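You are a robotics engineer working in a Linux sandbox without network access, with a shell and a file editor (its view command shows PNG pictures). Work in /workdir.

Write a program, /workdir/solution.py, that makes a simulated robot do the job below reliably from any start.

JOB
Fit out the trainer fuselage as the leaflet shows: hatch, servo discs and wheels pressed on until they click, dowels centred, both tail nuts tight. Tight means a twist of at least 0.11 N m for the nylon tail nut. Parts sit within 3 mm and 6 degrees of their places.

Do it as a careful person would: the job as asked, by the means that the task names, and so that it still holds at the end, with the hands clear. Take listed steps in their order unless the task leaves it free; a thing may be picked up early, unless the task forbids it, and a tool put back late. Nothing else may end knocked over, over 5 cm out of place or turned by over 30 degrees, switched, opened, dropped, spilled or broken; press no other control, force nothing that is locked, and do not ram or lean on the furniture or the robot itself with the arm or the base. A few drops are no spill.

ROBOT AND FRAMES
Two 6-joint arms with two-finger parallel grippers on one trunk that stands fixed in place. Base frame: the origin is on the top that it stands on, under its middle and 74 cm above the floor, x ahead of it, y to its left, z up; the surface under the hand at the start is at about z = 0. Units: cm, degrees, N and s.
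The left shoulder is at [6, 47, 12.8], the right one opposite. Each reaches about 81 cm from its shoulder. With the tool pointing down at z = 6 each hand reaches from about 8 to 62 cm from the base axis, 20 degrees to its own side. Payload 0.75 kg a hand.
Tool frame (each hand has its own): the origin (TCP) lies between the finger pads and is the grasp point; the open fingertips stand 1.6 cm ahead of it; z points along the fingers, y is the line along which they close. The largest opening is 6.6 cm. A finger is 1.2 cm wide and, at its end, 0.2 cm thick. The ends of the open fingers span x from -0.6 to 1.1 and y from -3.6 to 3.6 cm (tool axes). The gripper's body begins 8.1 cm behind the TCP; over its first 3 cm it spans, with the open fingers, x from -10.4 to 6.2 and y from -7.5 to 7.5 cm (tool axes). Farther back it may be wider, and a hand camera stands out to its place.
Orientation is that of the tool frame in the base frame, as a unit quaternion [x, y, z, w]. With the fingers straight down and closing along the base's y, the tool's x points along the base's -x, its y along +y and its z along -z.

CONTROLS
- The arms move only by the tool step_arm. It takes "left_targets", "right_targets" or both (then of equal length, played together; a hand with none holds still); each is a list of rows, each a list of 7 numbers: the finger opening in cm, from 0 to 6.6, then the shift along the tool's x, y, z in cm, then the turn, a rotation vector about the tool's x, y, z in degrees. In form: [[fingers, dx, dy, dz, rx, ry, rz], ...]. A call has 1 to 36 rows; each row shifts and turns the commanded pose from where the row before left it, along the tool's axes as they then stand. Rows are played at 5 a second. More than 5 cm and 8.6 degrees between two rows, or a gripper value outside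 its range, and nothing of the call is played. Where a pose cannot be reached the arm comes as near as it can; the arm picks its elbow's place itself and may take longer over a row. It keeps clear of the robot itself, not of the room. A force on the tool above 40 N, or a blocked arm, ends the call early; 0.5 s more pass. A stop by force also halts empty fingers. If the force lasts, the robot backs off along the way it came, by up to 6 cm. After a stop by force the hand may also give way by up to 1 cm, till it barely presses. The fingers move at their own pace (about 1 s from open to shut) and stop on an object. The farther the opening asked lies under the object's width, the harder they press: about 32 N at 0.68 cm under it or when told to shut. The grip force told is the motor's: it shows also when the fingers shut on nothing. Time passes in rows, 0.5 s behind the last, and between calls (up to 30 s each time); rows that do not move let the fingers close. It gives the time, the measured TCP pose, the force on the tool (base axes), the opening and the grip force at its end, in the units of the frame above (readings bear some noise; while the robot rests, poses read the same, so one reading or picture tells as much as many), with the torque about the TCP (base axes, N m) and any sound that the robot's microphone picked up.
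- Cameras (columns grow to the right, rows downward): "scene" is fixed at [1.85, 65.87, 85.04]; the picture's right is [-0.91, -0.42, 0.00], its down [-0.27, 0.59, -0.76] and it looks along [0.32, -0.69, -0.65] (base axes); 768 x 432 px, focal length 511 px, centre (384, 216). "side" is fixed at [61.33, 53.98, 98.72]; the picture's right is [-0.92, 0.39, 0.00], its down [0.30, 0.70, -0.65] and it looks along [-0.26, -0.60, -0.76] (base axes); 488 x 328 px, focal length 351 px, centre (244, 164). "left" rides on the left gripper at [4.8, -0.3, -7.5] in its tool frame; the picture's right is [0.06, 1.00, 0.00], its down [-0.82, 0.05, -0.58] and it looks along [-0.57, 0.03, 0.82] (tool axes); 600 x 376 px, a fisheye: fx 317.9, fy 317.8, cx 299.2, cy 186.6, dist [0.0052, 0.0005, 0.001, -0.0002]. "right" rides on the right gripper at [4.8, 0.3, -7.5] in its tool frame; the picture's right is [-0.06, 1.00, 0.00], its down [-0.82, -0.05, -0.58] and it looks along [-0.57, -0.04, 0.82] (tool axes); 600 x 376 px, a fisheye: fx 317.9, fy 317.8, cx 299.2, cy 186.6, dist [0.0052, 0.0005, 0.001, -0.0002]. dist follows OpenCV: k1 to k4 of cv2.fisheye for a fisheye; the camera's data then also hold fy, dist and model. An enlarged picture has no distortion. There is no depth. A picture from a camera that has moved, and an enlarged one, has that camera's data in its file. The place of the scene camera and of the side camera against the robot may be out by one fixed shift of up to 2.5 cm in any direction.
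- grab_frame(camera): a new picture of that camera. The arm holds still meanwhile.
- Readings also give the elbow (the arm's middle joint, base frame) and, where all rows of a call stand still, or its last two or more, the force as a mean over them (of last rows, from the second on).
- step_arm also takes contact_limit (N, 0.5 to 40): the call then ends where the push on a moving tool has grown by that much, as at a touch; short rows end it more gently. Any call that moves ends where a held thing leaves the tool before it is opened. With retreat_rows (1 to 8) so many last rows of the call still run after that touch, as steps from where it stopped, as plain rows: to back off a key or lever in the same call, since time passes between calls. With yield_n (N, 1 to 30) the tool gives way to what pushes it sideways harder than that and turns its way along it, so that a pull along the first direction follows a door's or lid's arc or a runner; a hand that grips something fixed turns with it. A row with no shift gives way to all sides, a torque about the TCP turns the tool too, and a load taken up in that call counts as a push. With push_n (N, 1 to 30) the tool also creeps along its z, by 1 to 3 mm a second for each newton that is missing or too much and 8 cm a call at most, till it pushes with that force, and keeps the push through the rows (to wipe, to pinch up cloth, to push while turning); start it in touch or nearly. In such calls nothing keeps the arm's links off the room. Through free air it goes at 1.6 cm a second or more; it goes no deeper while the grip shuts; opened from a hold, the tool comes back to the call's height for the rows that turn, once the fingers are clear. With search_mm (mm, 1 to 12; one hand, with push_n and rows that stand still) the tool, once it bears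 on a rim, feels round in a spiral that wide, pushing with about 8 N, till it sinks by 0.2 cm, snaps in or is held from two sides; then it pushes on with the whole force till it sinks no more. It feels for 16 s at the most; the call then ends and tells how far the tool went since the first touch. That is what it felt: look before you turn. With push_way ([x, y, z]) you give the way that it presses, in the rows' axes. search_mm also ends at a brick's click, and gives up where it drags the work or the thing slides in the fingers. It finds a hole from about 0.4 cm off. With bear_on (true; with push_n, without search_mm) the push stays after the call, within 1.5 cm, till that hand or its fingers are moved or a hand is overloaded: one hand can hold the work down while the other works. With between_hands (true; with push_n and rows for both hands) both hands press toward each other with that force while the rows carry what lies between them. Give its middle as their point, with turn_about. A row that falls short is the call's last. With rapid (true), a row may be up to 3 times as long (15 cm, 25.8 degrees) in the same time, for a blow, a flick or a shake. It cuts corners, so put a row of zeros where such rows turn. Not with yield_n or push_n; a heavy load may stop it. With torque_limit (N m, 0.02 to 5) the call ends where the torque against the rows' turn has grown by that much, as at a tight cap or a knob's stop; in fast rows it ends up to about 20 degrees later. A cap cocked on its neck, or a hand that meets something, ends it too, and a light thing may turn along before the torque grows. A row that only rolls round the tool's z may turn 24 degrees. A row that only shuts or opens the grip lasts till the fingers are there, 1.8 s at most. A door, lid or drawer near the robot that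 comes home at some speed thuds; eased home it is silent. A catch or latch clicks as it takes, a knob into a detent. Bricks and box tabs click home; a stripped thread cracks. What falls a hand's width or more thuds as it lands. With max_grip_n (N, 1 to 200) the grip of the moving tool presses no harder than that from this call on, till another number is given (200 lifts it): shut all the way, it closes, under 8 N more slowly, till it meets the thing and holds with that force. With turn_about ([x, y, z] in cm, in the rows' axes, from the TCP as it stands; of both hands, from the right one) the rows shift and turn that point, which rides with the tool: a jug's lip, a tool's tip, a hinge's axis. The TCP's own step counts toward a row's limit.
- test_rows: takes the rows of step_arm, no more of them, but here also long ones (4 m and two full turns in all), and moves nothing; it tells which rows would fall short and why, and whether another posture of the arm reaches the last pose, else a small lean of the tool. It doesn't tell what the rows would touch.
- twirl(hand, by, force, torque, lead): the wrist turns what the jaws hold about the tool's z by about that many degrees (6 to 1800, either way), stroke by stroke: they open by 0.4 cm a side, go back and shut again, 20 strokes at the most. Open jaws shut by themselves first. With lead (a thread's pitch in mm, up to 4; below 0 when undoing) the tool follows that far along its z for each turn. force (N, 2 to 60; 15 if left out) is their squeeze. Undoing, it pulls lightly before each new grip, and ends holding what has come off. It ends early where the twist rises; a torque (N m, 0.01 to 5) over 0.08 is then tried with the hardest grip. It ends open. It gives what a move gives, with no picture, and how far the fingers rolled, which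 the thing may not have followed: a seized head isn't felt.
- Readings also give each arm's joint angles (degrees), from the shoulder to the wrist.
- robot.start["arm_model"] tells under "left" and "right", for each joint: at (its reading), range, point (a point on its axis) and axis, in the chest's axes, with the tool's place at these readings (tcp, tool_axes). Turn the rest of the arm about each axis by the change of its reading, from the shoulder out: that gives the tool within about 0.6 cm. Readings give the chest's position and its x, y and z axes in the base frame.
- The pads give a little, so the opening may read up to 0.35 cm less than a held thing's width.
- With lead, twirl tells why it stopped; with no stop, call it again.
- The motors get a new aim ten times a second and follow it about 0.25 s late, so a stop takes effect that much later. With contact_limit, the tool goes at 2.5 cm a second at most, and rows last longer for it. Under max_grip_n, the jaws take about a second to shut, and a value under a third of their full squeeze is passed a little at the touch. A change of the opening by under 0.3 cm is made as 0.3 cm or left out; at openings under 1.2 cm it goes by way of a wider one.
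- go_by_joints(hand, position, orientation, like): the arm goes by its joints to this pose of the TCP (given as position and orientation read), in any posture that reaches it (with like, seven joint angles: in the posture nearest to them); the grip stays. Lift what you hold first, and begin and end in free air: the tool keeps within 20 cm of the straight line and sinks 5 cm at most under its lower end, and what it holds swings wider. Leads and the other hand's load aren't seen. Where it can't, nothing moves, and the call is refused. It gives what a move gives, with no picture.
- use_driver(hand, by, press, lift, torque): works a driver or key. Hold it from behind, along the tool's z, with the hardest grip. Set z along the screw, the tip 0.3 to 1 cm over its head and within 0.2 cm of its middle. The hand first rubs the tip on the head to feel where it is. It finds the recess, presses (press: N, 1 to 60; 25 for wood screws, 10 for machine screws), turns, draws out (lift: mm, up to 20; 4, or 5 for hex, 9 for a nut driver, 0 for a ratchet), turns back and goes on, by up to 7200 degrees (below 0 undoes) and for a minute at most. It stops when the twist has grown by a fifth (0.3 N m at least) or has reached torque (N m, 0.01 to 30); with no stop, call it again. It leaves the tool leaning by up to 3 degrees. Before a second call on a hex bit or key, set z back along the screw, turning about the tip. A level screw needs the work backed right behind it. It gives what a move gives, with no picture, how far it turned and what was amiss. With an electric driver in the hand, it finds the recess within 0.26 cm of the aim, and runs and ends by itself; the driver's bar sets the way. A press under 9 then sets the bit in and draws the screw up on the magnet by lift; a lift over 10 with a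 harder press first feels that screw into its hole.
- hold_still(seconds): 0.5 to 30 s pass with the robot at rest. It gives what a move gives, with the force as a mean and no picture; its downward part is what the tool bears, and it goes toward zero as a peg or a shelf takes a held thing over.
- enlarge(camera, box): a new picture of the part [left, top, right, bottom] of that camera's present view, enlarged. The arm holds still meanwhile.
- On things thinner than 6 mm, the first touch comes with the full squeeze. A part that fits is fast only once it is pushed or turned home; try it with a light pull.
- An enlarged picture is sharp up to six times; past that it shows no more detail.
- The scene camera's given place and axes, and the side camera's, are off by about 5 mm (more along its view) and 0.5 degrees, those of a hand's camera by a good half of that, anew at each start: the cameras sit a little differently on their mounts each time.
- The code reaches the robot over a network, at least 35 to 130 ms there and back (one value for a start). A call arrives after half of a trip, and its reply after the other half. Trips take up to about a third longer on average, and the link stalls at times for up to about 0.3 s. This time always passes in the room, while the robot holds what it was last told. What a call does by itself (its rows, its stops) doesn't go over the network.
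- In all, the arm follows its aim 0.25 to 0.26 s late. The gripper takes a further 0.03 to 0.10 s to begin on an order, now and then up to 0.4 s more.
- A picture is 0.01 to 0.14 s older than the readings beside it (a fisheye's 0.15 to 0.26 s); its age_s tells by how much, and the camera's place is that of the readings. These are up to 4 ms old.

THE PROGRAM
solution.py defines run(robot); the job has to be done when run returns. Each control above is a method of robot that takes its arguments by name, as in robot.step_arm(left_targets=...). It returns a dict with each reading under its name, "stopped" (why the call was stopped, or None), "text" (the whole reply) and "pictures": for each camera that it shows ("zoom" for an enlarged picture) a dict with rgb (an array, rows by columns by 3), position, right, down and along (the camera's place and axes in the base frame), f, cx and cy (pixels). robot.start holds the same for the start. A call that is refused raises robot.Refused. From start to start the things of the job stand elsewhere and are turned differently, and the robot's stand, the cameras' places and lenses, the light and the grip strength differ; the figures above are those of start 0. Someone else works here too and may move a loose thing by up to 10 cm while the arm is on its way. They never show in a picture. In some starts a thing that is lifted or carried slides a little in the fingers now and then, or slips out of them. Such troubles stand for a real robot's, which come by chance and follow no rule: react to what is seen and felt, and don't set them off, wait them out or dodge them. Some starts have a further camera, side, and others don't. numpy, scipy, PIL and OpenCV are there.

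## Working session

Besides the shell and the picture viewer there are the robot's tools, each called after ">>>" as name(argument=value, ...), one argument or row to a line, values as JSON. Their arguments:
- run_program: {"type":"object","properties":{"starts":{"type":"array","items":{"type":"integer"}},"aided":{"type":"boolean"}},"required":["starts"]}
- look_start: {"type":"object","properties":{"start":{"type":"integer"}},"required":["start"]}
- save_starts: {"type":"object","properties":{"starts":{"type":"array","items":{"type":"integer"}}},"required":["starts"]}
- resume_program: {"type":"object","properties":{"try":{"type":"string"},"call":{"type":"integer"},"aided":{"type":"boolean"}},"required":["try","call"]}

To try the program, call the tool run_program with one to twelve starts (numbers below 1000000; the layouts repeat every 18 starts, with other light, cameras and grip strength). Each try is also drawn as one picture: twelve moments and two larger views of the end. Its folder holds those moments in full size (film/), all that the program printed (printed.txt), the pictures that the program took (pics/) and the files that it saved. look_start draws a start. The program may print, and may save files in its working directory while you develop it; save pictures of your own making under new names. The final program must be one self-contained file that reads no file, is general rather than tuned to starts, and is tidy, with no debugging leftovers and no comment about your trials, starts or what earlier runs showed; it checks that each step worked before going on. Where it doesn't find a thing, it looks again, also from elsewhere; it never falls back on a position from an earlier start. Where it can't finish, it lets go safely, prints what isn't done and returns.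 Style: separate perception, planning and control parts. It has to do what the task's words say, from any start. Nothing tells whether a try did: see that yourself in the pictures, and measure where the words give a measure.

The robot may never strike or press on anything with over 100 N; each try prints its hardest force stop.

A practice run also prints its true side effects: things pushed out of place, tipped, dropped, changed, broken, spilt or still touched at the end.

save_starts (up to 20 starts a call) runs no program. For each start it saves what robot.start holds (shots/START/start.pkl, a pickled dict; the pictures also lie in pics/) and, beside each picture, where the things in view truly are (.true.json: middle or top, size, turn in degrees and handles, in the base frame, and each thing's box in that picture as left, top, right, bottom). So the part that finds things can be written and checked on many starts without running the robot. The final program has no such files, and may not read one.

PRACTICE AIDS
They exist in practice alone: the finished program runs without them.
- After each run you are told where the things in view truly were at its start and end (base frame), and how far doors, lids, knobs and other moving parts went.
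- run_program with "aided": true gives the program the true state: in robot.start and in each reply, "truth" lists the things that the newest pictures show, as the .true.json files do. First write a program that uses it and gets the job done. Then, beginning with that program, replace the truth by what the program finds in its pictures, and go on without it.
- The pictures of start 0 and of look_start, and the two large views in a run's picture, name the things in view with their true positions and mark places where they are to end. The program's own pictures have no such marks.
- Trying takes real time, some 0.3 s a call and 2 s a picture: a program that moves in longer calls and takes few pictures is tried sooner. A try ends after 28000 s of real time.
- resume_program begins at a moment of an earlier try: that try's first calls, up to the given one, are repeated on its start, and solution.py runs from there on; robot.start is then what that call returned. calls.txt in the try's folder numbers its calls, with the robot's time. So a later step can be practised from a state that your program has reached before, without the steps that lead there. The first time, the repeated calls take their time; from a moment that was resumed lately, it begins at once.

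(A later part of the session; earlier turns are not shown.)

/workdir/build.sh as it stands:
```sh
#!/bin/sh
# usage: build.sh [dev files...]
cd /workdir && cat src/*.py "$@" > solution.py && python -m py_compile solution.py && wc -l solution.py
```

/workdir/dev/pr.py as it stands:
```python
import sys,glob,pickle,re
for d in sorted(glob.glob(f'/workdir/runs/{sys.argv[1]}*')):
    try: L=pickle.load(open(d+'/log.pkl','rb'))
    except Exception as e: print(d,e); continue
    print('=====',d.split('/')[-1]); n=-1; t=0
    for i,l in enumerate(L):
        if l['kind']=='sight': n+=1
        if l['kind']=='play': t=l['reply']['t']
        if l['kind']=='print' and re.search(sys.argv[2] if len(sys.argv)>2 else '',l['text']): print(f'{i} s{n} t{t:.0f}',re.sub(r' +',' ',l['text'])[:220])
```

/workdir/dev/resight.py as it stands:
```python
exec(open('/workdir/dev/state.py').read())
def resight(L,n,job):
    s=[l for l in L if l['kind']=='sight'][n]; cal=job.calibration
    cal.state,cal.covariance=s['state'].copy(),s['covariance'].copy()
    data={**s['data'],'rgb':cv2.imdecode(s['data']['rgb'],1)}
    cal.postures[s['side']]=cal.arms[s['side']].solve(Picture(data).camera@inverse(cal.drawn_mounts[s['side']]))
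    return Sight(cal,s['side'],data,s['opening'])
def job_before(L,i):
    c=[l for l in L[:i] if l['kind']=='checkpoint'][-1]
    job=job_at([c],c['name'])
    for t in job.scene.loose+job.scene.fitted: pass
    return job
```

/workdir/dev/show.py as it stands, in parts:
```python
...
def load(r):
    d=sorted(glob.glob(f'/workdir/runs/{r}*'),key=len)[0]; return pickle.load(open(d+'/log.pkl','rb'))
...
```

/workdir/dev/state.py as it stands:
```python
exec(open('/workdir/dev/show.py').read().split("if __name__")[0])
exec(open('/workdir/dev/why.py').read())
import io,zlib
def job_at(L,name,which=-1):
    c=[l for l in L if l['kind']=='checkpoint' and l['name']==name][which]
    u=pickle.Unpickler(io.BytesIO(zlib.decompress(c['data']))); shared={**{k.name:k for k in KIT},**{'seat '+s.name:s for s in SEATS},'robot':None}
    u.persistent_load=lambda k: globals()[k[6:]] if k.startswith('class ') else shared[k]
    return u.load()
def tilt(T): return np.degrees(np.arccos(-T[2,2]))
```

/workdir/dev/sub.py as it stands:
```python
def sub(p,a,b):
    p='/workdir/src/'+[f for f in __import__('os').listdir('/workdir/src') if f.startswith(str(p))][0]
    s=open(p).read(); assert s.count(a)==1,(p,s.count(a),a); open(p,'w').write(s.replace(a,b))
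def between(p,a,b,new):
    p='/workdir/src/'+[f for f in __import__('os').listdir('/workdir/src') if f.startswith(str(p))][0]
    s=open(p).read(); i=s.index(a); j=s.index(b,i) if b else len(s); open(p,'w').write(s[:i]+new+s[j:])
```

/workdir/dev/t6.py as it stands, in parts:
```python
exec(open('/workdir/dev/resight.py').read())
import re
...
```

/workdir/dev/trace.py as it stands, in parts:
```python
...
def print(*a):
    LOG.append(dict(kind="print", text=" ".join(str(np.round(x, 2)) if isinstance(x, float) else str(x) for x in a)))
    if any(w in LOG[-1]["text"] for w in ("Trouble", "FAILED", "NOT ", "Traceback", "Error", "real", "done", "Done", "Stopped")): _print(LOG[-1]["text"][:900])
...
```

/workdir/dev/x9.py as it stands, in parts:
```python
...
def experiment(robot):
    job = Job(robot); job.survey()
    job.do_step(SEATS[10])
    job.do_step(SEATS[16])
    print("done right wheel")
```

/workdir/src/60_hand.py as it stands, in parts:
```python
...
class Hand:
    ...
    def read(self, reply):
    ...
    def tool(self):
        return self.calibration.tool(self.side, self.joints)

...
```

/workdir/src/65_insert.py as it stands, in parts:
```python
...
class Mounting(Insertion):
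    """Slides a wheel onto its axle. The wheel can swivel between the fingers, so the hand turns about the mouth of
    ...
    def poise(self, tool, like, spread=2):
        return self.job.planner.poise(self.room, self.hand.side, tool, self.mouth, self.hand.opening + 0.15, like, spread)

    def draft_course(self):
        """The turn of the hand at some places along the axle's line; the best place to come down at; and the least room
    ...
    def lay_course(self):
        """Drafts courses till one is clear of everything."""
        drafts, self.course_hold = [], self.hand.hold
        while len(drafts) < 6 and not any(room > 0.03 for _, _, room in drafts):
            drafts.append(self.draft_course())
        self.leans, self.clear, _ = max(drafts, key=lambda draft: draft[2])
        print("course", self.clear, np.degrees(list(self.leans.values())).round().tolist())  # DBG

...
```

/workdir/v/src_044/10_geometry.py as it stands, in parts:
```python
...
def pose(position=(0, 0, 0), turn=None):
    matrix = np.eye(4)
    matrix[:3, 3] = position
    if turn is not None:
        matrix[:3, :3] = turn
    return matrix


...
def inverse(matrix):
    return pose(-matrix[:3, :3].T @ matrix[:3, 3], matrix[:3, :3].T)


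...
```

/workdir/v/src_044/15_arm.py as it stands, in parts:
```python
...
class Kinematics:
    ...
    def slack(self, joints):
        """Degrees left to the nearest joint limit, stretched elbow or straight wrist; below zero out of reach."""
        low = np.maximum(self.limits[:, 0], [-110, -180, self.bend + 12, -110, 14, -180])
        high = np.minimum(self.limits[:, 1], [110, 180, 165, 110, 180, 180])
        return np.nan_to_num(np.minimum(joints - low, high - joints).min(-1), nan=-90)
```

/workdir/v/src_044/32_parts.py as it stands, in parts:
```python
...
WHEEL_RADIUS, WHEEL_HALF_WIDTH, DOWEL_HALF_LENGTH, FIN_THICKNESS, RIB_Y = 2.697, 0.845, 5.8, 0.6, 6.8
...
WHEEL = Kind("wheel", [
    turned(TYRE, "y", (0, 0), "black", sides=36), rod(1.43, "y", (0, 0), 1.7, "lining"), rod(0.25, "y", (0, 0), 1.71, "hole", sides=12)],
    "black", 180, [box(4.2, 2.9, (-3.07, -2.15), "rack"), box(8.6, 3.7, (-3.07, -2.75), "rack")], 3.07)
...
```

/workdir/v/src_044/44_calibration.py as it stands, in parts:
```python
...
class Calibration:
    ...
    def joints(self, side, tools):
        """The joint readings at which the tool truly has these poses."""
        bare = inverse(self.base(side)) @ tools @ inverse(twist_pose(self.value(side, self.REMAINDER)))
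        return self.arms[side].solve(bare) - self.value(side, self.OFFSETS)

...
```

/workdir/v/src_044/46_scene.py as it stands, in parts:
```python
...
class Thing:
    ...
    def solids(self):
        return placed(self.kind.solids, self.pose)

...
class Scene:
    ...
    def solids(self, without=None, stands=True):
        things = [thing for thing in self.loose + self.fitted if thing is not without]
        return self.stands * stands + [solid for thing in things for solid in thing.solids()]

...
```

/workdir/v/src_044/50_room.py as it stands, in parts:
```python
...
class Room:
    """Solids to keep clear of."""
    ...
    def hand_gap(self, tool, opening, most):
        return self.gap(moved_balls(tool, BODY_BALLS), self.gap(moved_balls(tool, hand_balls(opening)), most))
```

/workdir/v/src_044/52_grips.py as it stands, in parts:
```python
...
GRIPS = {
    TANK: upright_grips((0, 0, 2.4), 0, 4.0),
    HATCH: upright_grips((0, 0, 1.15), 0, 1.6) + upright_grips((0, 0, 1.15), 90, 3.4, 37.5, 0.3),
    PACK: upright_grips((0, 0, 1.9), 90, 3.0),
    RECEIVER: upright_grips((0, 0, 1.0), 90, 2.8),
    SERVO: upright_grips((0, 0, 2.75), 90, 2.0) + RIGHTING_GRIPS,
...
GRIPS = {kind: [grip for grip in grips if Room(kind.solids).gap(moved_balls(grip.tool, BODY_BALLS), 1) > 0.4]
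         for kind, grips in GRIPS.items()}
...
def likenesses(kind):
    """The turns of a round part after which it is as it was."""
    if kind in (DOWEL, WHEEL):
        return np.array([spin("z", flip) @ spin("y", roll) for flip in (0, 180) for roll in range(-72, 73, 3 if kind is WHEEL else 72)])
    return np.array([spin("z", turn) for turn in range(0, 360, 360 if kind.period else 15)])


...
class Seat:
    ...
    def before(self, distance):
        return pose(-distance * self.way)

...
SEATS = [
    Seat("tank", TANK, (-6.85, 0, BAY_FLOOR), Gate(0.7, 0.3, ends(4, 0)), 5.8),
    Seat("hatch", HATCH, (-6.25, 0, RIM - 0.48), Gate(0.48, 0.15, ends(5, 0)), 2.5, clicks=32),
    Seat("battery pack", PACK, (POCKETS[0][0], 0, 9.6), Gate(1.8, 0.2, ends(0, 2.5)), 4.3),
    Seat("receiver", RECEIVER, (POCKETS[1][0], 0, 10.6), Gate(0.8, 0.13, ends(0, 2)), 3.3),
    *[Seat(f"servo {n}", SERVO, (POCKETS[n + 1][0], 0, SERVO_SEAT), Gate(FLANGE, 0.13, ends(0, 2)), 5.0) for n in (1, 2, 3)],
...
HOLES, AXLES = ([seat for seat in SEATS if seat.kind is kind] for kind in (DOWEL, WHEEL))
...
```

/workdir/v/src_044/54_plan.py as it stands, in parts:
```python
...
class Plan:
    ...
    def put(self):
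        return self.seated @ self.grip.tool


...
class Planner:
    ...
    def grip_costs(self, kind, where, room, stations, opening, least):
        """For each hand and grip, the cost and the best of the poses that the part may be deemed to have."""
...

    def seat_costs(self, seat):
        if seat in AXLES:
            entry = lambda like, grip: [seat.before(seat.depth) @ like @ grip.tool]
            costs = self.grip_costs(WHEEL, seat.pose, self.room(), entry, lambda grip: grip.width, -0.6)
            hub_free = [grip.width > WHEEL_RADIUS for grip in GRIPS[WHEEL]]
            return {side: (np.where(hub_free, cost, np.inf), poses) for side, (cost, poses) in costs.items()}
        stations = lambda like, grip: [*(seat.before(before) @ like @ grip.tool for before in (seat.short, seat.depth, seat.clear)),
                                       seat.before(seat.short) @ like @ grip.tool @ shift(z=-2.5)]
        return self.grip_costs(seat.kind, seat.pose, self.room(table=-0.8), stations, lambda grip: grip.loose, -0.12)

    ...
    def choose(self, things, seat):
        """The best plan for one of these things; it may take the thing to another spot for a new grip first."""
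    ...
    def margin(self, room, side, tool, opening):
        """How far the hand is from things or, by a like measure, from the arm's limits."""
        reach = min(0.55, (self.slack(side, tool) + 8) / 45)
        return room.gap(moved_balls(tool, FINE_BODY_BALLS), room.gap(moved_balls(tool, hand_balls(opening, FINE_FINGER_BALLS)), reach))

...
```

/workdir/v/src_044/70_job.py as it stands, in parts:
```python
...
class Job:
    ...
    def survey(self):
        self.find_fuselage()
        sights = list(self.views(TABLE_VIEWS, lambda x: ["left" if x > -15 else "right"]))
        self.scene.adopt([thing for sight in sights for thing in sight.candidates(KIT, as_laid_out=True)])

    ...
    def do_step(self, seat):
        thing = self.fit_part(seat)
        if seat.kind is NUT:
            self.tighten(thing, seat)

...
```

```bash
cd /workdir; cat > /tmp/t11.py <<'E'
exec(open('/workdir/dev/resight.py').read())
for run in ('044_start72','046_start72'):
    L=load(run); job=job_at(L,'right wheel'); job.scene.mistakes=[]
    P=job.planner; seat=SEATS[16]
    plan=P.choose([t for t in job.scene.loose if t.kind is WHEEL],seat)
    print(run,plan.side,round(plan.cost,2),GRIPS[WHEEL].index(plan.grip),'put z',plan.put()[:3,2],'x',plan.put()[:3,0],'pos',plan.put()[:3,3],job.calibration.joints('right',seat.before(seat.depth)@plan.put()))
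    room=P.room(); dow=Room([s for t in job.scene.fitted for s in t.solids()])
    for g,grip in enumerate(GRIPS[WHEEL]):
        if grip.width<WHEEL_RADIUS: continue
        for n,like in enumerate(seat.pose@likenesses(WHEEL)):
            T=seat.before(seat.depth)@like@grip.tool; s=P.slack('right',T)
            if s>-3 and T[2,2]<-0.5:
                gap=room.hand_gap(T,grip.width,1)
                if gap>-1.2: print('  ',g,n,'z',T[:3,2],'x',T[:3,0],'slack',round(float(s),1),'gap',round(gap,2),'fitted',round(dow.hand_gap(T,grip.width,2),2))
E
timeout 100 python /tmp/t11.py; grep -n "WHEEL" src/52_grips.py src/32_parts.py | head -20; grep -n "BENCH" -A8 src/30_shapes.py | head -30
```

```text
044_start72 right 7.7 7 put z [ 0.25 -0.17 -0.95] x [ 0.04  0.98 -0.17] pos [-9.87 -9.7   5.38] [35.27 55.69 34.96  9.47 73.61 34.78]
   0 13 z [ 0.52 -0.28 -0.81] x [-0.15 -0.96  0.23] slack 15.2 gap -1.18 fitted -1.17
   0 17 z [ 0.34 -0.28 -0.9 ] x [-0.1  -0.96  0.26] slack 24.9 gap -0.92 fitted -0.92
   0 18 z [ 0.3  -0.28 -0.91] x [-0.09 -0.96  0.26] slack 23.5 gap -0.63 fitted -0.63
   0 19 z [ 0.25 -0.28 -0.93] x [-0.07 -0.96  0.27] slack 21.9 gap -0.64 fitted -0.64
   0 20 z [ 0.2  -0.28 -0.94] x [-0.06 -0.96  0.27] slack 20.0 gap -0.64 fitted -0.64
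   0 21 z [ 0.15 -0.28 -0.95] x [-0.04 -0.96  0.27] slack 17.8 gap -0.64 fitted -0.62
   0 22 z [ 0.1  -0.28 -0.96] x [-0.03 -0.96  0.27] slack 13.2 gap -0.63 fitted -0.63
   0 23 z [ 0.05 -0.28 -0.96] x [-0.01 -0.96  0.28] slack 6.1 gap -0.62 fitted -0.62
   1 16 z [ 0.4  -0.14 -0.9 ] x [-0.06 -0.99  0.13] slack 20.3 gap -1.12 fitted -1.12
   1 17 z [ 0.35 -0.14 -0.92] x [-0.05 -0.99  0.13] slack 18.7 gap -0.81 fitted -0.81
   1 18 z [ 0.31 -0.14 -0.94] x [-0.04 -0.99  0.13] slack 16.6 gap -0.47 fitted -0.47
   1 19 z [ 0.26 -0.14 -0.96] x [-0.04 -0.99  0.13] slack 11.1 gap -0.38 fitted -0.38
   1 20 z [ 0.21 -0.14 -0.97] x [-0.03 -0.99  0.14] slack 3.4 gap -0.33 fitted -0.33
   2 10 z [ 0.67  0.   -0.74] x [ 0. -1. -0.] slack 4.0 gap -1.07 fitted -0.35
   2 12 z [ 0.59  0.   -0.81] x [ 0. -1. -0.] slack 11.1 gap -0.88 fitted -0.6
   2 13 z [ 0.54  0.   -0.84] x [ 0. -1. -0.] slack 14.4 gap -0.8 fitted -0.34
   2 14 z [ 0.5   0.   -0.87] x [ 0. -1. -0.] slack 15.2 gap -0.87 fitted -0.39
   2 15 z [ 0.45  0.   -0.89] x [ 0. -1. -0.] slack 12.2 gap -0.94 fitted 0.0
   2 16 z [ 0.41  0.   -0.91] x [-0. -1. -0.] slack 6.0 gap -0.63 fitted 0.36
   3 11 z [ 0.63  0.03 -0.78] x [ 0.02 -1.   -0.03] slack 8.4 gap -1.2 fitted -0.16
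   3 12 z [ 0.59  0.03 -0.81] x [ 0.02 -1.   -0.03] slack 11.8 gap -0.92 fitted -0.29
   3 13 z [ 0.54  0.03 -0.84] x [ 0.02 -1.   -0.03] slack 14.2 gap -0.87 fitted -0.1
   3 14 z [ 0.5   0.03 -0.87] x [ 0.02 -1.   -0.03] slack 11.8 gap -0.88 fitted -0.06
   3 15 z [ 0.45  0.03 -0.89] x [ 0.02 -1.   -0.03] slack 5.6 gap -0.94 fitted 0.31
   4 14 z [ 0.5   0.07 -0.86] x [ 0.03 -1.   -0.06] slack 4.8 gap -0.96 fitted 0.3
   5 79 z [ 0.31 -0.1  -0.95] x [ 0.03  0.99 -0.1 ] slack 6.2 gap -0.77 fitted -0.4
   6 78 z [ 0.26 -0.14 -0.96] x [ 0.04  0.99 -0.13] slack 5.4 gap -0.24 fitted -0.24
   6 79 z [ 0.31 -0.14 -0.94] x [ 0.04  0.99 -0.13] slack 12.4 gap -0.86 fitted -0.22
   7 77 z [ 0.2  -0.17 -0.96] x [ 0.04  0.98 -0.17] slack 4.2 gap -0.43 fitted -0.17
   7 78 z [ 0.25 -0.17 -0.95] x [ 0.04  0.98 -0.17] slack 11.7 gap -0.21 fitted -0.18
   7 79 z [ 0.3  -0.17 -0.94] x [ 0.05  0.98 -0.17] slack 16.9 gap -0.95 fitted -0.19
   8 76 z [ 0.15 -0.21 -0.97] x [ 0.03  0.98 -0.21] slack 2.7 gap -0.53 fitted -0.52
   8 77 z [ 0.2  -0.21 -0.96] x [ 0.04  0.98 -0.2 ] slack 10.8 gap -0.53 fitted -0.52
   8 78 z [ 0.25 -0.21 -0.94] x [ 0.05  0.98 -0.2 ] slack 16.6 gap -0.53 fitted -0.51
   8 79 z [ 0.3  -0.21 -0.93] x [ 0.06  0.98 -0.2 ] slack 18.9 gap -1.04 fitted -0.46
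   9 74 z [ 0.05 -0.28 -0.96] x [ 0.01  0.96 -0.28] slack -1.9 gap -0.54 fitted -0.46
   9 75 z [ 0.1  -0.28 -0.96] x [ 0.03  0.96 -0.27] slack 8.3 gap -0.56 fitted -0.49
   9 76 z [ 0.15 -0.28 -0.95] x [ 0.04  0.96 -0.27] slack 14.8 gap -0.61 fitted -0.51
   9 77 z [ 0.2  -0.28 -0.94] x [ 0.06  0.96 -0.27] slack 18.4 gap -0.56 fitted -0.5
   9 78 z [ 0.25 -0.28 -0.93] x [ 0.07  0.96 -0.27] slack 20.5 gap -0.56 fitted -0.47
   9 79 z [ 0.3  -0.28 -0.91] x [ 0.09  0.96 -0.26] slack 22.2 gap -0.64 fitted -0.48
046_start72 right 3.98 1 put z [ 0.35 -0.14 -0.92] x [-0.05 -0.99  0.13] pos [-9.98 -9.15  5.26] [  33.51   51.43   44.39   16.49   67.06 -149.28]
   0 13 z [ 0.52 -0.28 -0.81] x [-0.15 -0.96  0.23] slack 15.7 gap -1.18 fitted -0.55
   0 14 z [ 0.48 -0.28 -0.83] x [-0.14 -0.96  0.24] slack 19.8 gap -0.86 fitted -0.31
   0 15 z [ 0.44 -0.28 -0.86] x [-0.13 -0.96  0.25] slack 23.4 gap -0.65 fitted 0.16
   0 16 z [ 0.39 -0.28 -0.88] x [-0.11 -0.96  0.25] slack 26.0 gap -0.56 fitted 0.08
   0 17 z [ 0.34 -0.28 -0.9 ] x [-0.1  -0.96  0.26] slack 24.8 gap -0.56 fitted -0.37
   0 18 z [ 0.3  -0.28 -0.91] x [-0.09 -0.96  0.26] slack 23.4 gap -0.57 fitted -0.5
   0 19 z [ 0.25 -0.28 -0.93] x [-0.07 -0.96  0.27] slack 21.8 gap -0.58 fitted -0.31
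   0 20 z [ 0.2  -0.28 -0.94] x [-0.06 -0.96  0.27] slack 19.8 gap -0.6 fitted -0.41
   0 21 z [ 0.15 -0.28 -0.95] x [-0.04 -0.96  0.27] slack 17.6 gap -0.64 fitted -0.5
   0 22 z [ 0.1  -0.28 -0.96] x [-0.03 -0.96  0.27] slack 12.6 gap -0.43 fitted -0.04
   0 23 z [ 0.05 -0.28 -0.96] x [-0.01 -0.96  0.28] slack 5.2 gap -0.6 fitted 0.39
   1 13 z [ 0.54 -0.14 -0.83] x [-0.08 -0.99  0.12] slack 14.0 gap -0.79 fitted -0.09
   1 14 z [ 0.5  -0.14 -0.86] x [-0.07 -0.99  0.12] slack 17.5 gap -0.4 fitted 0.15
   1 15 z [ 0.45 -0.14 -0.88] x [-0.06 -0.99  0.12] slack 20.6 gap -0.28 fitted 0.55
   1 16 z [ 0.4  -0.14 -0.9 ] x [-0.06 -0.99  0.13] slack 20.3 gap -0.2 fitted 0.48
   1 17 z [ 0.35 -0.14 -0.92] x [-0.05 -0.99  0.13] slack 18.6 gap -0.0 fitted 0.1
   1 18 z [ 0.31 -0.14 -0.94] x [-0.04 -0.99  0.13] slack 16.4 gap -0.12 fitted -0.12
   1 19 z [ 0.26 -0.14 -0.96] x [-0.04 -0.99  0.13] slack 10.6 gap -0.25 fitted 0.04
   1 20 z [ 0.21 -0.14 -0.97] x [-0.03 -0.99  0.14] slack 2.4 gap -0.31 fitted 0.09
   2 10 z [ 0.67  0.   -0.74] x [ 0. -1. -0.] slack 4.3 gap -1.07 fitted 1.79
   2 12 z [ 0.59  0.   -0.81] x [ 0. -1. -0.] slack 11.4 gap -0.88 fitted 1.59
   2 13 z [ 0.54  0.   -0.84] x [ 0. -1. -0.] slack 14.7 gap -0.8 fitted 1.46
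   2 14 z [ 0.5   0.   -0.87] x [ 0. -1. -0.] slack 15.1 gap -0.87 fitted 1.55
   2 15 z [ 0.45  0.   -0.89] x [ 0. -1. -0.] slack 11.9 gap -0.94 fitted 1.71
   2 16 z [ 0.41  0.   -0.91] x [-0. -1. -0.] slack 5.3 gap -0.63 fitted 1.68
   3 11 z [ 0.63  0.03 -0.78] x [ 0.02 -1.   -0.03] slack 8.7 gap -1.2 fitted 1.83
   3 12 z [ 0.59  0.03 -0.81] x [ 0.02 -1.   -0.03] slack 12.1 gap -0.92 fitted 1.83
   3 13 z [ 0.54  0.03 -0.84] x [ 0.02 -1.   -0.03] slack 14.2 gap -0.87 fitted 1.69
   3 14 z [ 0.5   0.03 -0.87] x [ 0.02 -1.   -0.03] slack 11.4 gap -0.88 fitted 1.79
   3 15 z [ 0.45  0.03 -0.89] x [ 0.02 -1.   -0.03] slack 5.0 gap -0.94 fitted 1.92
   4 14 z [ 0.5   0.07 -0.86] x [ 0.03 -1.   -0.06] slack 4.2 gap -0.96 fitted 2
   5 79 z [ 0.31 -0.1  -0.95] x [ 0.03  0.99 -0.1 ] slack 6.1 gap -0.77 fitted -0.4
   6 78 z [ 0.26 -0.14 -0.96] x [ 0.04  0.99 -0.13] slack 5.2 gap -0.24 fitted -0.24
   6 79 z [ 0.31 -0.14 -0.94] x [ 0.04  0.99 -0.13] slack 12.3 gap -0.86 fitted -0.22
   7 77 z [ 0.2  -0.17 -0.96] x [ 0.04  0.98 -0.17] slack 4.0 gap -0.43 fitted 0.19
   7 78 z [ 0.25 -0.17 -0.95] x [ 0.04  0.98 -0.17] slack 11.6 gap -0.21 fitted -0.08
   7 79 z [ 0.3  -0.17 -0.94] x [ 0.05  0.98 -0.17] slack 16.9 gap -0.95 fitted -0.19
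   8 76 z [ 0.15 -0.21 -0.97] x [ 0.03  0.98 -0.21] slack 2.5 gap -0.53 fitted 0.56
   8 77 z [ 0.2  -0.21 -0.96] x [ 0.04  0.98 -0.2 ] slack 10.7 gap -0.53 fitted 0.13
   8 78 z [ 0.25 -0.21 -0.94] x [ 0.05  0.98 -0.2 ] slack 16.6 gap -0.53 fitted -0.32
   8 79 z [ 0.3  -0.21 -0.93] x [ 0.06  0.98 -0.2 ] slack 18.9 gap -1.04 fitted -0.42
   9 74 z [ 0.05 -0.28 -0.96] x [ 0.01  0.96 -0.28] slack -2.3 gap -0.54 fitted 1.14
   9 75 z [ 0.1  -0.28 -0.96] x [ 0.03  0.96 -0.27] slack 8.2 gap -0.56 fitted 0.94
   9 76 z [ 0.15 -0.28 -0.95] x [ 0.04  0.96 -0.27] slack 14.8 gap -0.61 fitted 0.5
   9 77 z [ 0.2  -0.28 -0.94] x [ 0.06  0.96 -0.27] slack 18.4 gap -0.56 fitted 0.06
   9 78 z [ 0.25 -0.28 -0.93] x [ 0.07  0.96 -0.27] slack 20.5 gap -0.56 fitted -0.39
   9 79 z [ 0.3  -0.28 -0.91] x [ 0.09  0.96 -0.26] slack 22.3 gap -0.64 fitted -0.48
src/52_grips.py:68:    WHEEL: [Grip((0, 0, 0), 90, tilt, 2 * WHEEL_RADIUS, 0.2) for tilt in (-16, -8, *range(0, 13, 2), 16)]
src/52_grips.py:69:    + [Grip((0, 0, 0), 0, 0, 2 * WHEEL_HALF_WIDTH, -0.5)],
src/52_grips.py:78:    if kind in (DOWEL, WHEEL):
src/52_grips.py:79:        return np.array([spin("z", flip) @ spin("y", roll) for flip in (0, 180) for roll in range(-72, 73, 3 if kind is WHEEL else 72)])
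src/52_grips.py:145:    *[Seat(f"{name} wheel", WHEEL, (AXLE_X, side * (COLLAR_Y + WHEEL_HALF_WIDTH), AXLE_Z),
src/52_grips.py:146:           Gate(AXLE_END - COLLAR_Y, 0.13, [(0, -side * WHEEL_HALF_WIDTH, 0)]), 2.5, (0, -side, 0), clicks=32)
src/52_grips.py:149:HOLES, AXLES = ([seat for seat in SEATS if seat.kind is kind] for kind in (DOWEL, WHEEL))
src/32_parts.py:26:WHEEL_RADIUS, WHEEL_HALF_WIDTH, DOWEL_HALF_LENGTH, FIN_THICKNESS, RIB_Y = 2.697, 0.845, 5.8, 0.6, 6.8
src/32_parts.py:28:TYRE = [(radius, side * y) for radius, y in ((WHEEL_RADIUS, 0), (2.61, 0.46), (2.34, 0.76), (2.07, WHEEL_HALF_WIDTH)) for side in (1, -1)]
src/32_parts.py:66:WHEEL = Kind("wheel", [
```

```bash
cd /workdir; cat > /tmp/t12.py <<'E'
exec(open('/workdir/dev/resight.py').read())
run=sys.argv[1]
L=load(run); job=job_at(L,'right wheel'); job.scene.mistakes=[]
P=job.planner; seat=SEATS[16]
plan=P.choose([t for t in job.scene.loose if t.kind is WHEEL],seat)
hand=job.hands['right']; likes=seat.pose@likenesses(WHEEL)
Mounting.lay_course=lambda s:None
out=[]
_p=print
def print(*a): out.append(a)
for g,n in ((1,19),(1,18),(0,21),(2,16),(7,78)):
    plan.grip,plan.seated=GRIPS[WHEEL][g],likes[n]
    hand.load,hand.hold,hand.opening=plan.thing,inverse(plan.grip.tool),5.32
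    m=Mounting(job,hand,plan)
    for k in range(2):
        m.leans,m.clear,r=m.draft_course()
        _p(run,g,n,out[-1][1:],'j3',np.array([job.calibration.joints('right',m.tool(b))[2] for b in m.leans]).round(),np.degrees(list(m.leans.values())).round().astype(int).tolist())
E
(timeout 80 python /tmp/t12.py 044_start72 > /tmp/a.txt &  timeout 80 python /tmp/t12.py 044_start76 > /tmp/b.txt; wait); cat /tmp/a.txt /tmp/b.txt
```

```text
(no output)
```

```bash
cd /workdir; sed -i 's/for g,n in ((1,19),(1,18),(0,21),(2,16),(7,78)):/for g,n in eval(sys.argv[2]):/' /tmp/t12.py; export OMP_NUM_THREADS=1 OPENBLAS_NUM_THREADS=1; (timeout 45 python -u /tmp/t12.py 044_start72 '((1,19),(0,21))' > /tmp/a.txt 2>&1 &  timeout 45 python -u /tmp/t12.py 044_start76 '((1,19),(2,16))' > /tmp/b.txt 2>&1; wait); cat /tmp/a.txt /tmp/b.txt; uptime; ps aux --sort=-%cpu | head -4 | cut -c1-150
```

```text
044_start72 1 19 (2.5, array([ 0.4 ,  0.4 ,  0.4 ,  0.4 ,  0.21, -0.23, -0.67])) j3 [40. 39. 37. 36. 26. 36. 24.] [[1, -4, 0], [2, -5, 2], [3, -5, 6], [4, -5, 8], [1, -3, 12], [4, 1, 13], [4, 2, 7]]
044_start72 1 19 (2.5, array([ 0.4 ,  0.4 ,  0.4 ,  0.4 ,  0.14, -0.24, -0.67])) j3 [40. 40. 38. 36. 38. 48. 38.] [[1, -4, 0], [3, -5, 5], [4, -5, 9], [4, -5, 10], [6, -3, 11], [6, 6, 6], [5, 6, 5]]
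044_start72 0 21 (3.8, array([-0.23, -0.23, -0.23, -0.23, -0.23, -0.22, -0.22])) j3 [53. 48. 47. 43. 31. 15. 11.] [[1, 0, 0], [0, -1, 0], [-1, 1, -2], [-2, 1, 1], [-2, -2, 1], [-2, -1, 0], [0, -1, 0]]
044_start76 1 19 (2.5, array([ 0.4 ,  0.4 ,  0.4 ,  0.4 ,  0.38,  0.14, -0.22])) j3 [44. 41. 40. 39. 32. 22. 35.] [[1, -4, 0], [1, -4, -1], [3, -5, 4], [4, -5, 8], [1, -4, 17], [-2, 0, 23], [-1, 8, 21]]
044_start76 1 19 (2.5, array([ 0.4 ,  0.4 ,  0.4 ,  0.4 ,  0.37, -0.23, -0.62])) j3 [44. 41. 40. 39. 32. 50. 50.] [[1, -4, 0], [1, -4, 0], [3, -5, 4], [4, -5, 8], [1, -4, 16], [5, 6, 7], [5, 10, 7]]
044_start76 2 16 (2.5, array([ 0.4 ,  0.4 ,  0.4 ,  0.4 ,  0.4 ,  0.18, -0.24])) j3 [43. 41. 40. 41. 33. 24. 38.] [[-2, -1, 0], [-3, 0, 1], [-4, 2, 2], [-4, 4, 8], [-7, 6, 16], [-9, 10, 23], [-8, 19, 19]]
 16:34:12 up 21:33,  0 users,  load average: 1.83, 2.45, 3.34
USER       PID %CPU %MEM    VSZ   RSS TTY      STAT START   TIME COMMAND
root      2575  0.8  0.0      0     0 ?        I    Dec25  10:16 [kdamond.0]
root         1  0.5  0.3  69376 16252 ?        S<Ll Dec25   7:40 /process_api --firecracker-init --addr 0.0.0.0:2024 --max-ws-buffer-size 32768 --bloc
```

```bash
cd /workdir; cat > /tmp/e3.py <<'E'
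exec(open('/workdir/dev/sub.py').read())
sub(54,'''        if seat in AXLES:
            entry = lambda like, grip: [seat.before(seat.depth) @ like @ grip.tool]
            costs = self.grip_costs(WHEEL, seat.pose, self.room(), entry, lambda grip: grip.width, -0.6)
            hub_free = [grip.width > WHEEL_RADIUS for grip in GRIPS[WHEEL]]
            return {side: (np.where(hub_free, cost, np.inf), poses) for side, (cost, poses) in costs.items()}
''','''        if seat in AXLES:
            return self.axle_costs(seat)
''')
sub(54,'''    def seat_costs(self, seat):''','''    def axle_costs(self, seat):
        """Where it is cramped, a grip on a wheel is judged mostly by the room that the hand can find by leaning."""
        room, entry = self.room(), lambda like, grip: [seat.before(seat.depth) @ like @ grip.tool]
        costs = self.grip_costs(WHEEL, seat.pose, room, entry, lambda grip: grip.width, -0.6)
        for cost, _ in costs.values():
            cost[[grip.width < WHEEL_RADIUS for grip in GRIPS[WHEEL]]] = np.inf
        if min(cost.min() for cost, _ in costs.values()) > 5:
            for side, (cost, poses) in costs.items():
                for n in np.nonzero(np.isfinite(cost))[0]:
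                    grip = GRIPS[WHEEL][n]
                    tools = [seat.before(before) @ poses[n] @ grip.tool for before in (0.4, seat.depth)]
                    tools = [self.poise(room, side, tool, inverse(grip.tool)[:3, 3], grip.width, tool, 3) for tool in tools]
                    cost[n] = 0.3 * cost[n] + 15 * sum(max(0.4 - self.margin(room, side, tool, grip.width), 0) for tool in tools)
        return costs

    def seat_costs(self, seat):''')
sub(65,'''        while len(drafts) < 6 and not any(room > 0.03 for _, _, room in drafts):''','''        while len(drafts) < 6 and not any(room > 0.34 - 0.06 * len(drafts) for _, _, room in drafts):''')
sub(65,'''"""Drafts courses till one is clear of everything."""''','''"""Drafts courses till one has room enough, asking less and less."""''')
E
python /tmp/e3.py; cat > dev/x9.py <<'E'
TIME_LIMIT = 760
def experiment(robot):
    job = Job(robot); job.survey()
    for n in (1, 10, 16): job.do_step(SEATS[n])
    print("done right wheel")
E
./build.sh dev/trace.py dev/x9.py; python dev/pr.py 044 'course' | cut -c1-90 | awk '/=====/{print; n=0; next} n++<2'; cat > /tmp/t13.py <<'E'
exec(open('/workdir/dev/resight.py').read())
for run in sys.argv[1:]:
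    L=load(run); job=job_at(L,'right wheel'); job.scene.mistakes=[]
    P=job.planner; seat=SEATS[16]; t=time.time()
    sc=P.seat_costs(seat); t=time.time()-t; P.seat_costs=lambda s,sc=sc,f=P.seat_costs: sc if s is seat else f(s)
    plan=P.choose([t for t in job.scene.loose if t.kind is WHEEL],seat)
    print(run,round(t,1),{k:v[0].round(1).tolist() for k,v in sc.items()},plan.seat.name,plan.side,round(plan.cost,2),GRIPS[WHEEL].index(plan.grip),'z',plan.put()[:3,2],'x',plan.put()[:3,0])
E
export OMP_NUM_THREADS=1 OPENBLAS_NUM_THREADS=1; (timeout 40 python -u /tmp/t13.py 044_start72 044_start66 044_start68 044_start73 > /tmp/a.txt 2>&1 &  timeout 40 python -u /tmp/t13.py 044_start76 044_start77 044_start74 044_start75 > /tmp/b.txt 2>&1; wait); cat /tmp/a.txt /tmp/b.txt
```

```text
2672 solution.py
===== 044_start66
1366 s132 t1261 course 3.8 [0.4 0.4 0.4 0.4 0.4 0.4 0.4]
1483 s144 t1348 course 3.8 [0.4 0.4 0.4 0.4 0.4 0.4 0.4]
===== 044_start67
1285 s126 t1249 course 3.8 [0.4 0.4 0.4 0.4 0.4 0.4 0.4]
1343 s132 t1302 course 3.8 [0.4 0.4 0.4 0.4 0.4 0.4 0.4]
===== 044_start68
1373 s135 t1351 course 3.8 [0.4 0.4 0.4 0.4 0.4 0.4 0.4]
1436 s141 t1413 course 3.8 [0.4 0.4 0.4 0.4 0.4 0.4 0.4]
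===== 044_start69
1380 s139 t1377 course 3.8 [0.4 0.4 0.4 0.4 0.4 0.4 0.4]
1449 s146 t1444 course 3.8 [0.4 0.4 0.4 0.4 0.4 0.4 0.4]
===== 044_start70
1348 s136 t1330 course 3.8 [0.4 0.4 0.4 0.4 0.4 0.4 0.4]
1413 s142 t1396 course 3.8 [0.4 0.4 0.4 0.4 0.4 0.4 0.4]
===== 044_start71
1371 s135 t1306 course 3.8 [0.4 0.4 0.4 0.4 0.4 0.4 0.4]
1433 s141 t1367 course 3.8 [0.4 0.4 0.4 0.4 0.4 0.4 0.4]
===== 044_start72
1373 s136 t1287 course 5.2 [0.15 0.15 0.16 0.17 0.17 0.25 0.38]
1479 s147 t1352 course 5.2 [0.24 0.18 0.17 0.17 0.18 0.26 0.35]
===== 044_start73
1334 s133 t1302 course 3.8 [0.4 0.4 0.4 0.4 0.4 0.4 0.4]
1395 s139 t1362 course 3.8 [0.4 0.4 0.4 0.4 0.4 0.4 0.4]
===== 044_start74
1312 s124 t1255 course 3.8 [0.4 0.4 0.4 0.4 0.4 0.4 0.4]
1482 s143 t1391 course 3.8 [0.4 0.4 0.4 0.4 0.4 0.4 0.4]
===== 044_start75
1229 s121 t1301 course 3.8 [0.4 0.4 0.4 0.4 0.4 0.4 0.4]
1292 s127 t1364 course 3.8 [0.4 0.4 0.4 0.4 0.4 0.4 0.4]
===== 044_start76
1399 s137 t1342 course 5.2 [0.12 0.22 0.25 0.22 0.21 0.23 0.4 ]
1445 s142 t1376 course 5.2 [0.24 0.24 0.23 0.23 0.24 0.33 0.4 ]
===== 044_start77
1400 s137 t1329 course 3.8 [0.4 0.4 0.4 0.4 0.4 0.4 0.4]
1471 s144 t1397 course 3.8 [0.4 0.4 0.4 0.4 0.4 0.4 0.4]
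044_start72 22.9 {'left': [inf, inf, inf, inf, inf, inf, 22.4, 21.7, 23.9, 20.9, inf], 'right': [inf, 3.5, inf, inf, inf, inf, 13.8, 14.2, 15.9, 16.0, inf]} right wheel right 3.67 1 z [ 0.26 -0.14 -0.96] x [-0.04 -0.99  0.13]
044_start66 0.5 {'left': [inf, 4.1, 1.8, 1.4, 1.1, 1.3, 2.7, 5.8, 11.1, 11.7, inf], 'right': [inf, inf, inf, inf, inf, inf, inf, inf, inf, inf, inf]} right wheel left 1.08 4 z [-0.67 -0.07 -0.74] x [-0.05  1.   -0.05]
044_start68 0.6 {'left': [4.8, 1.9, 0.5, 0.4, 0.3, 0.7, 2.2, 5.4, 4.8, 4.9, inf], 'right': [inf, inf, inf, inf, inf, inf, inf, inf, inf, inf, inf]} right wheel left 0.32 4 z [-0.63 -0.07 -0.78] x [-0.04  1.   -0.05]
044_start73 0.9 {'left': [inf, 2.9, 1.3, 1.0, 0.8, 1.1, 2.5, 5.7, 8.4, 11.6, inf], 'right': [inf, 8.9, inf, 16.1, inf, 11.1, 7.5, 6.3, 11.4, 11.7, inf]} right wheel left 0.78 4 z [-0.67 -0.07 -0.74] x [-0.05  1.   -0.05]
044_start76 28.9 {'left': [inf, inf, inf, inf, inf, 22.1, 21.9, 22.6, 23.0, 21.8, inf], 'right': [24.1, 2.8, inf, inf, inf, 8.7, 13.4, 12.8, 14.7, 15.0, inf]} right wheel right 3.37 1 z [ 0.26 -0.14 -0.96] x [-0.04 -0.99  0.13]
044_start77 0.5 {'left': [inf, 5.7, 2.8, 2.1, 1.6, 1.7, 3.0, 6.0, 11.3, 11.8, inf], 'right': [inf, inf, inf, inf, inf, inf, inf, inf, inf, inf, inf]} right wheel left 1.59 4 z [-0.67 -0.07 -0.74] x [-0.05  1.   -0.05]
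```

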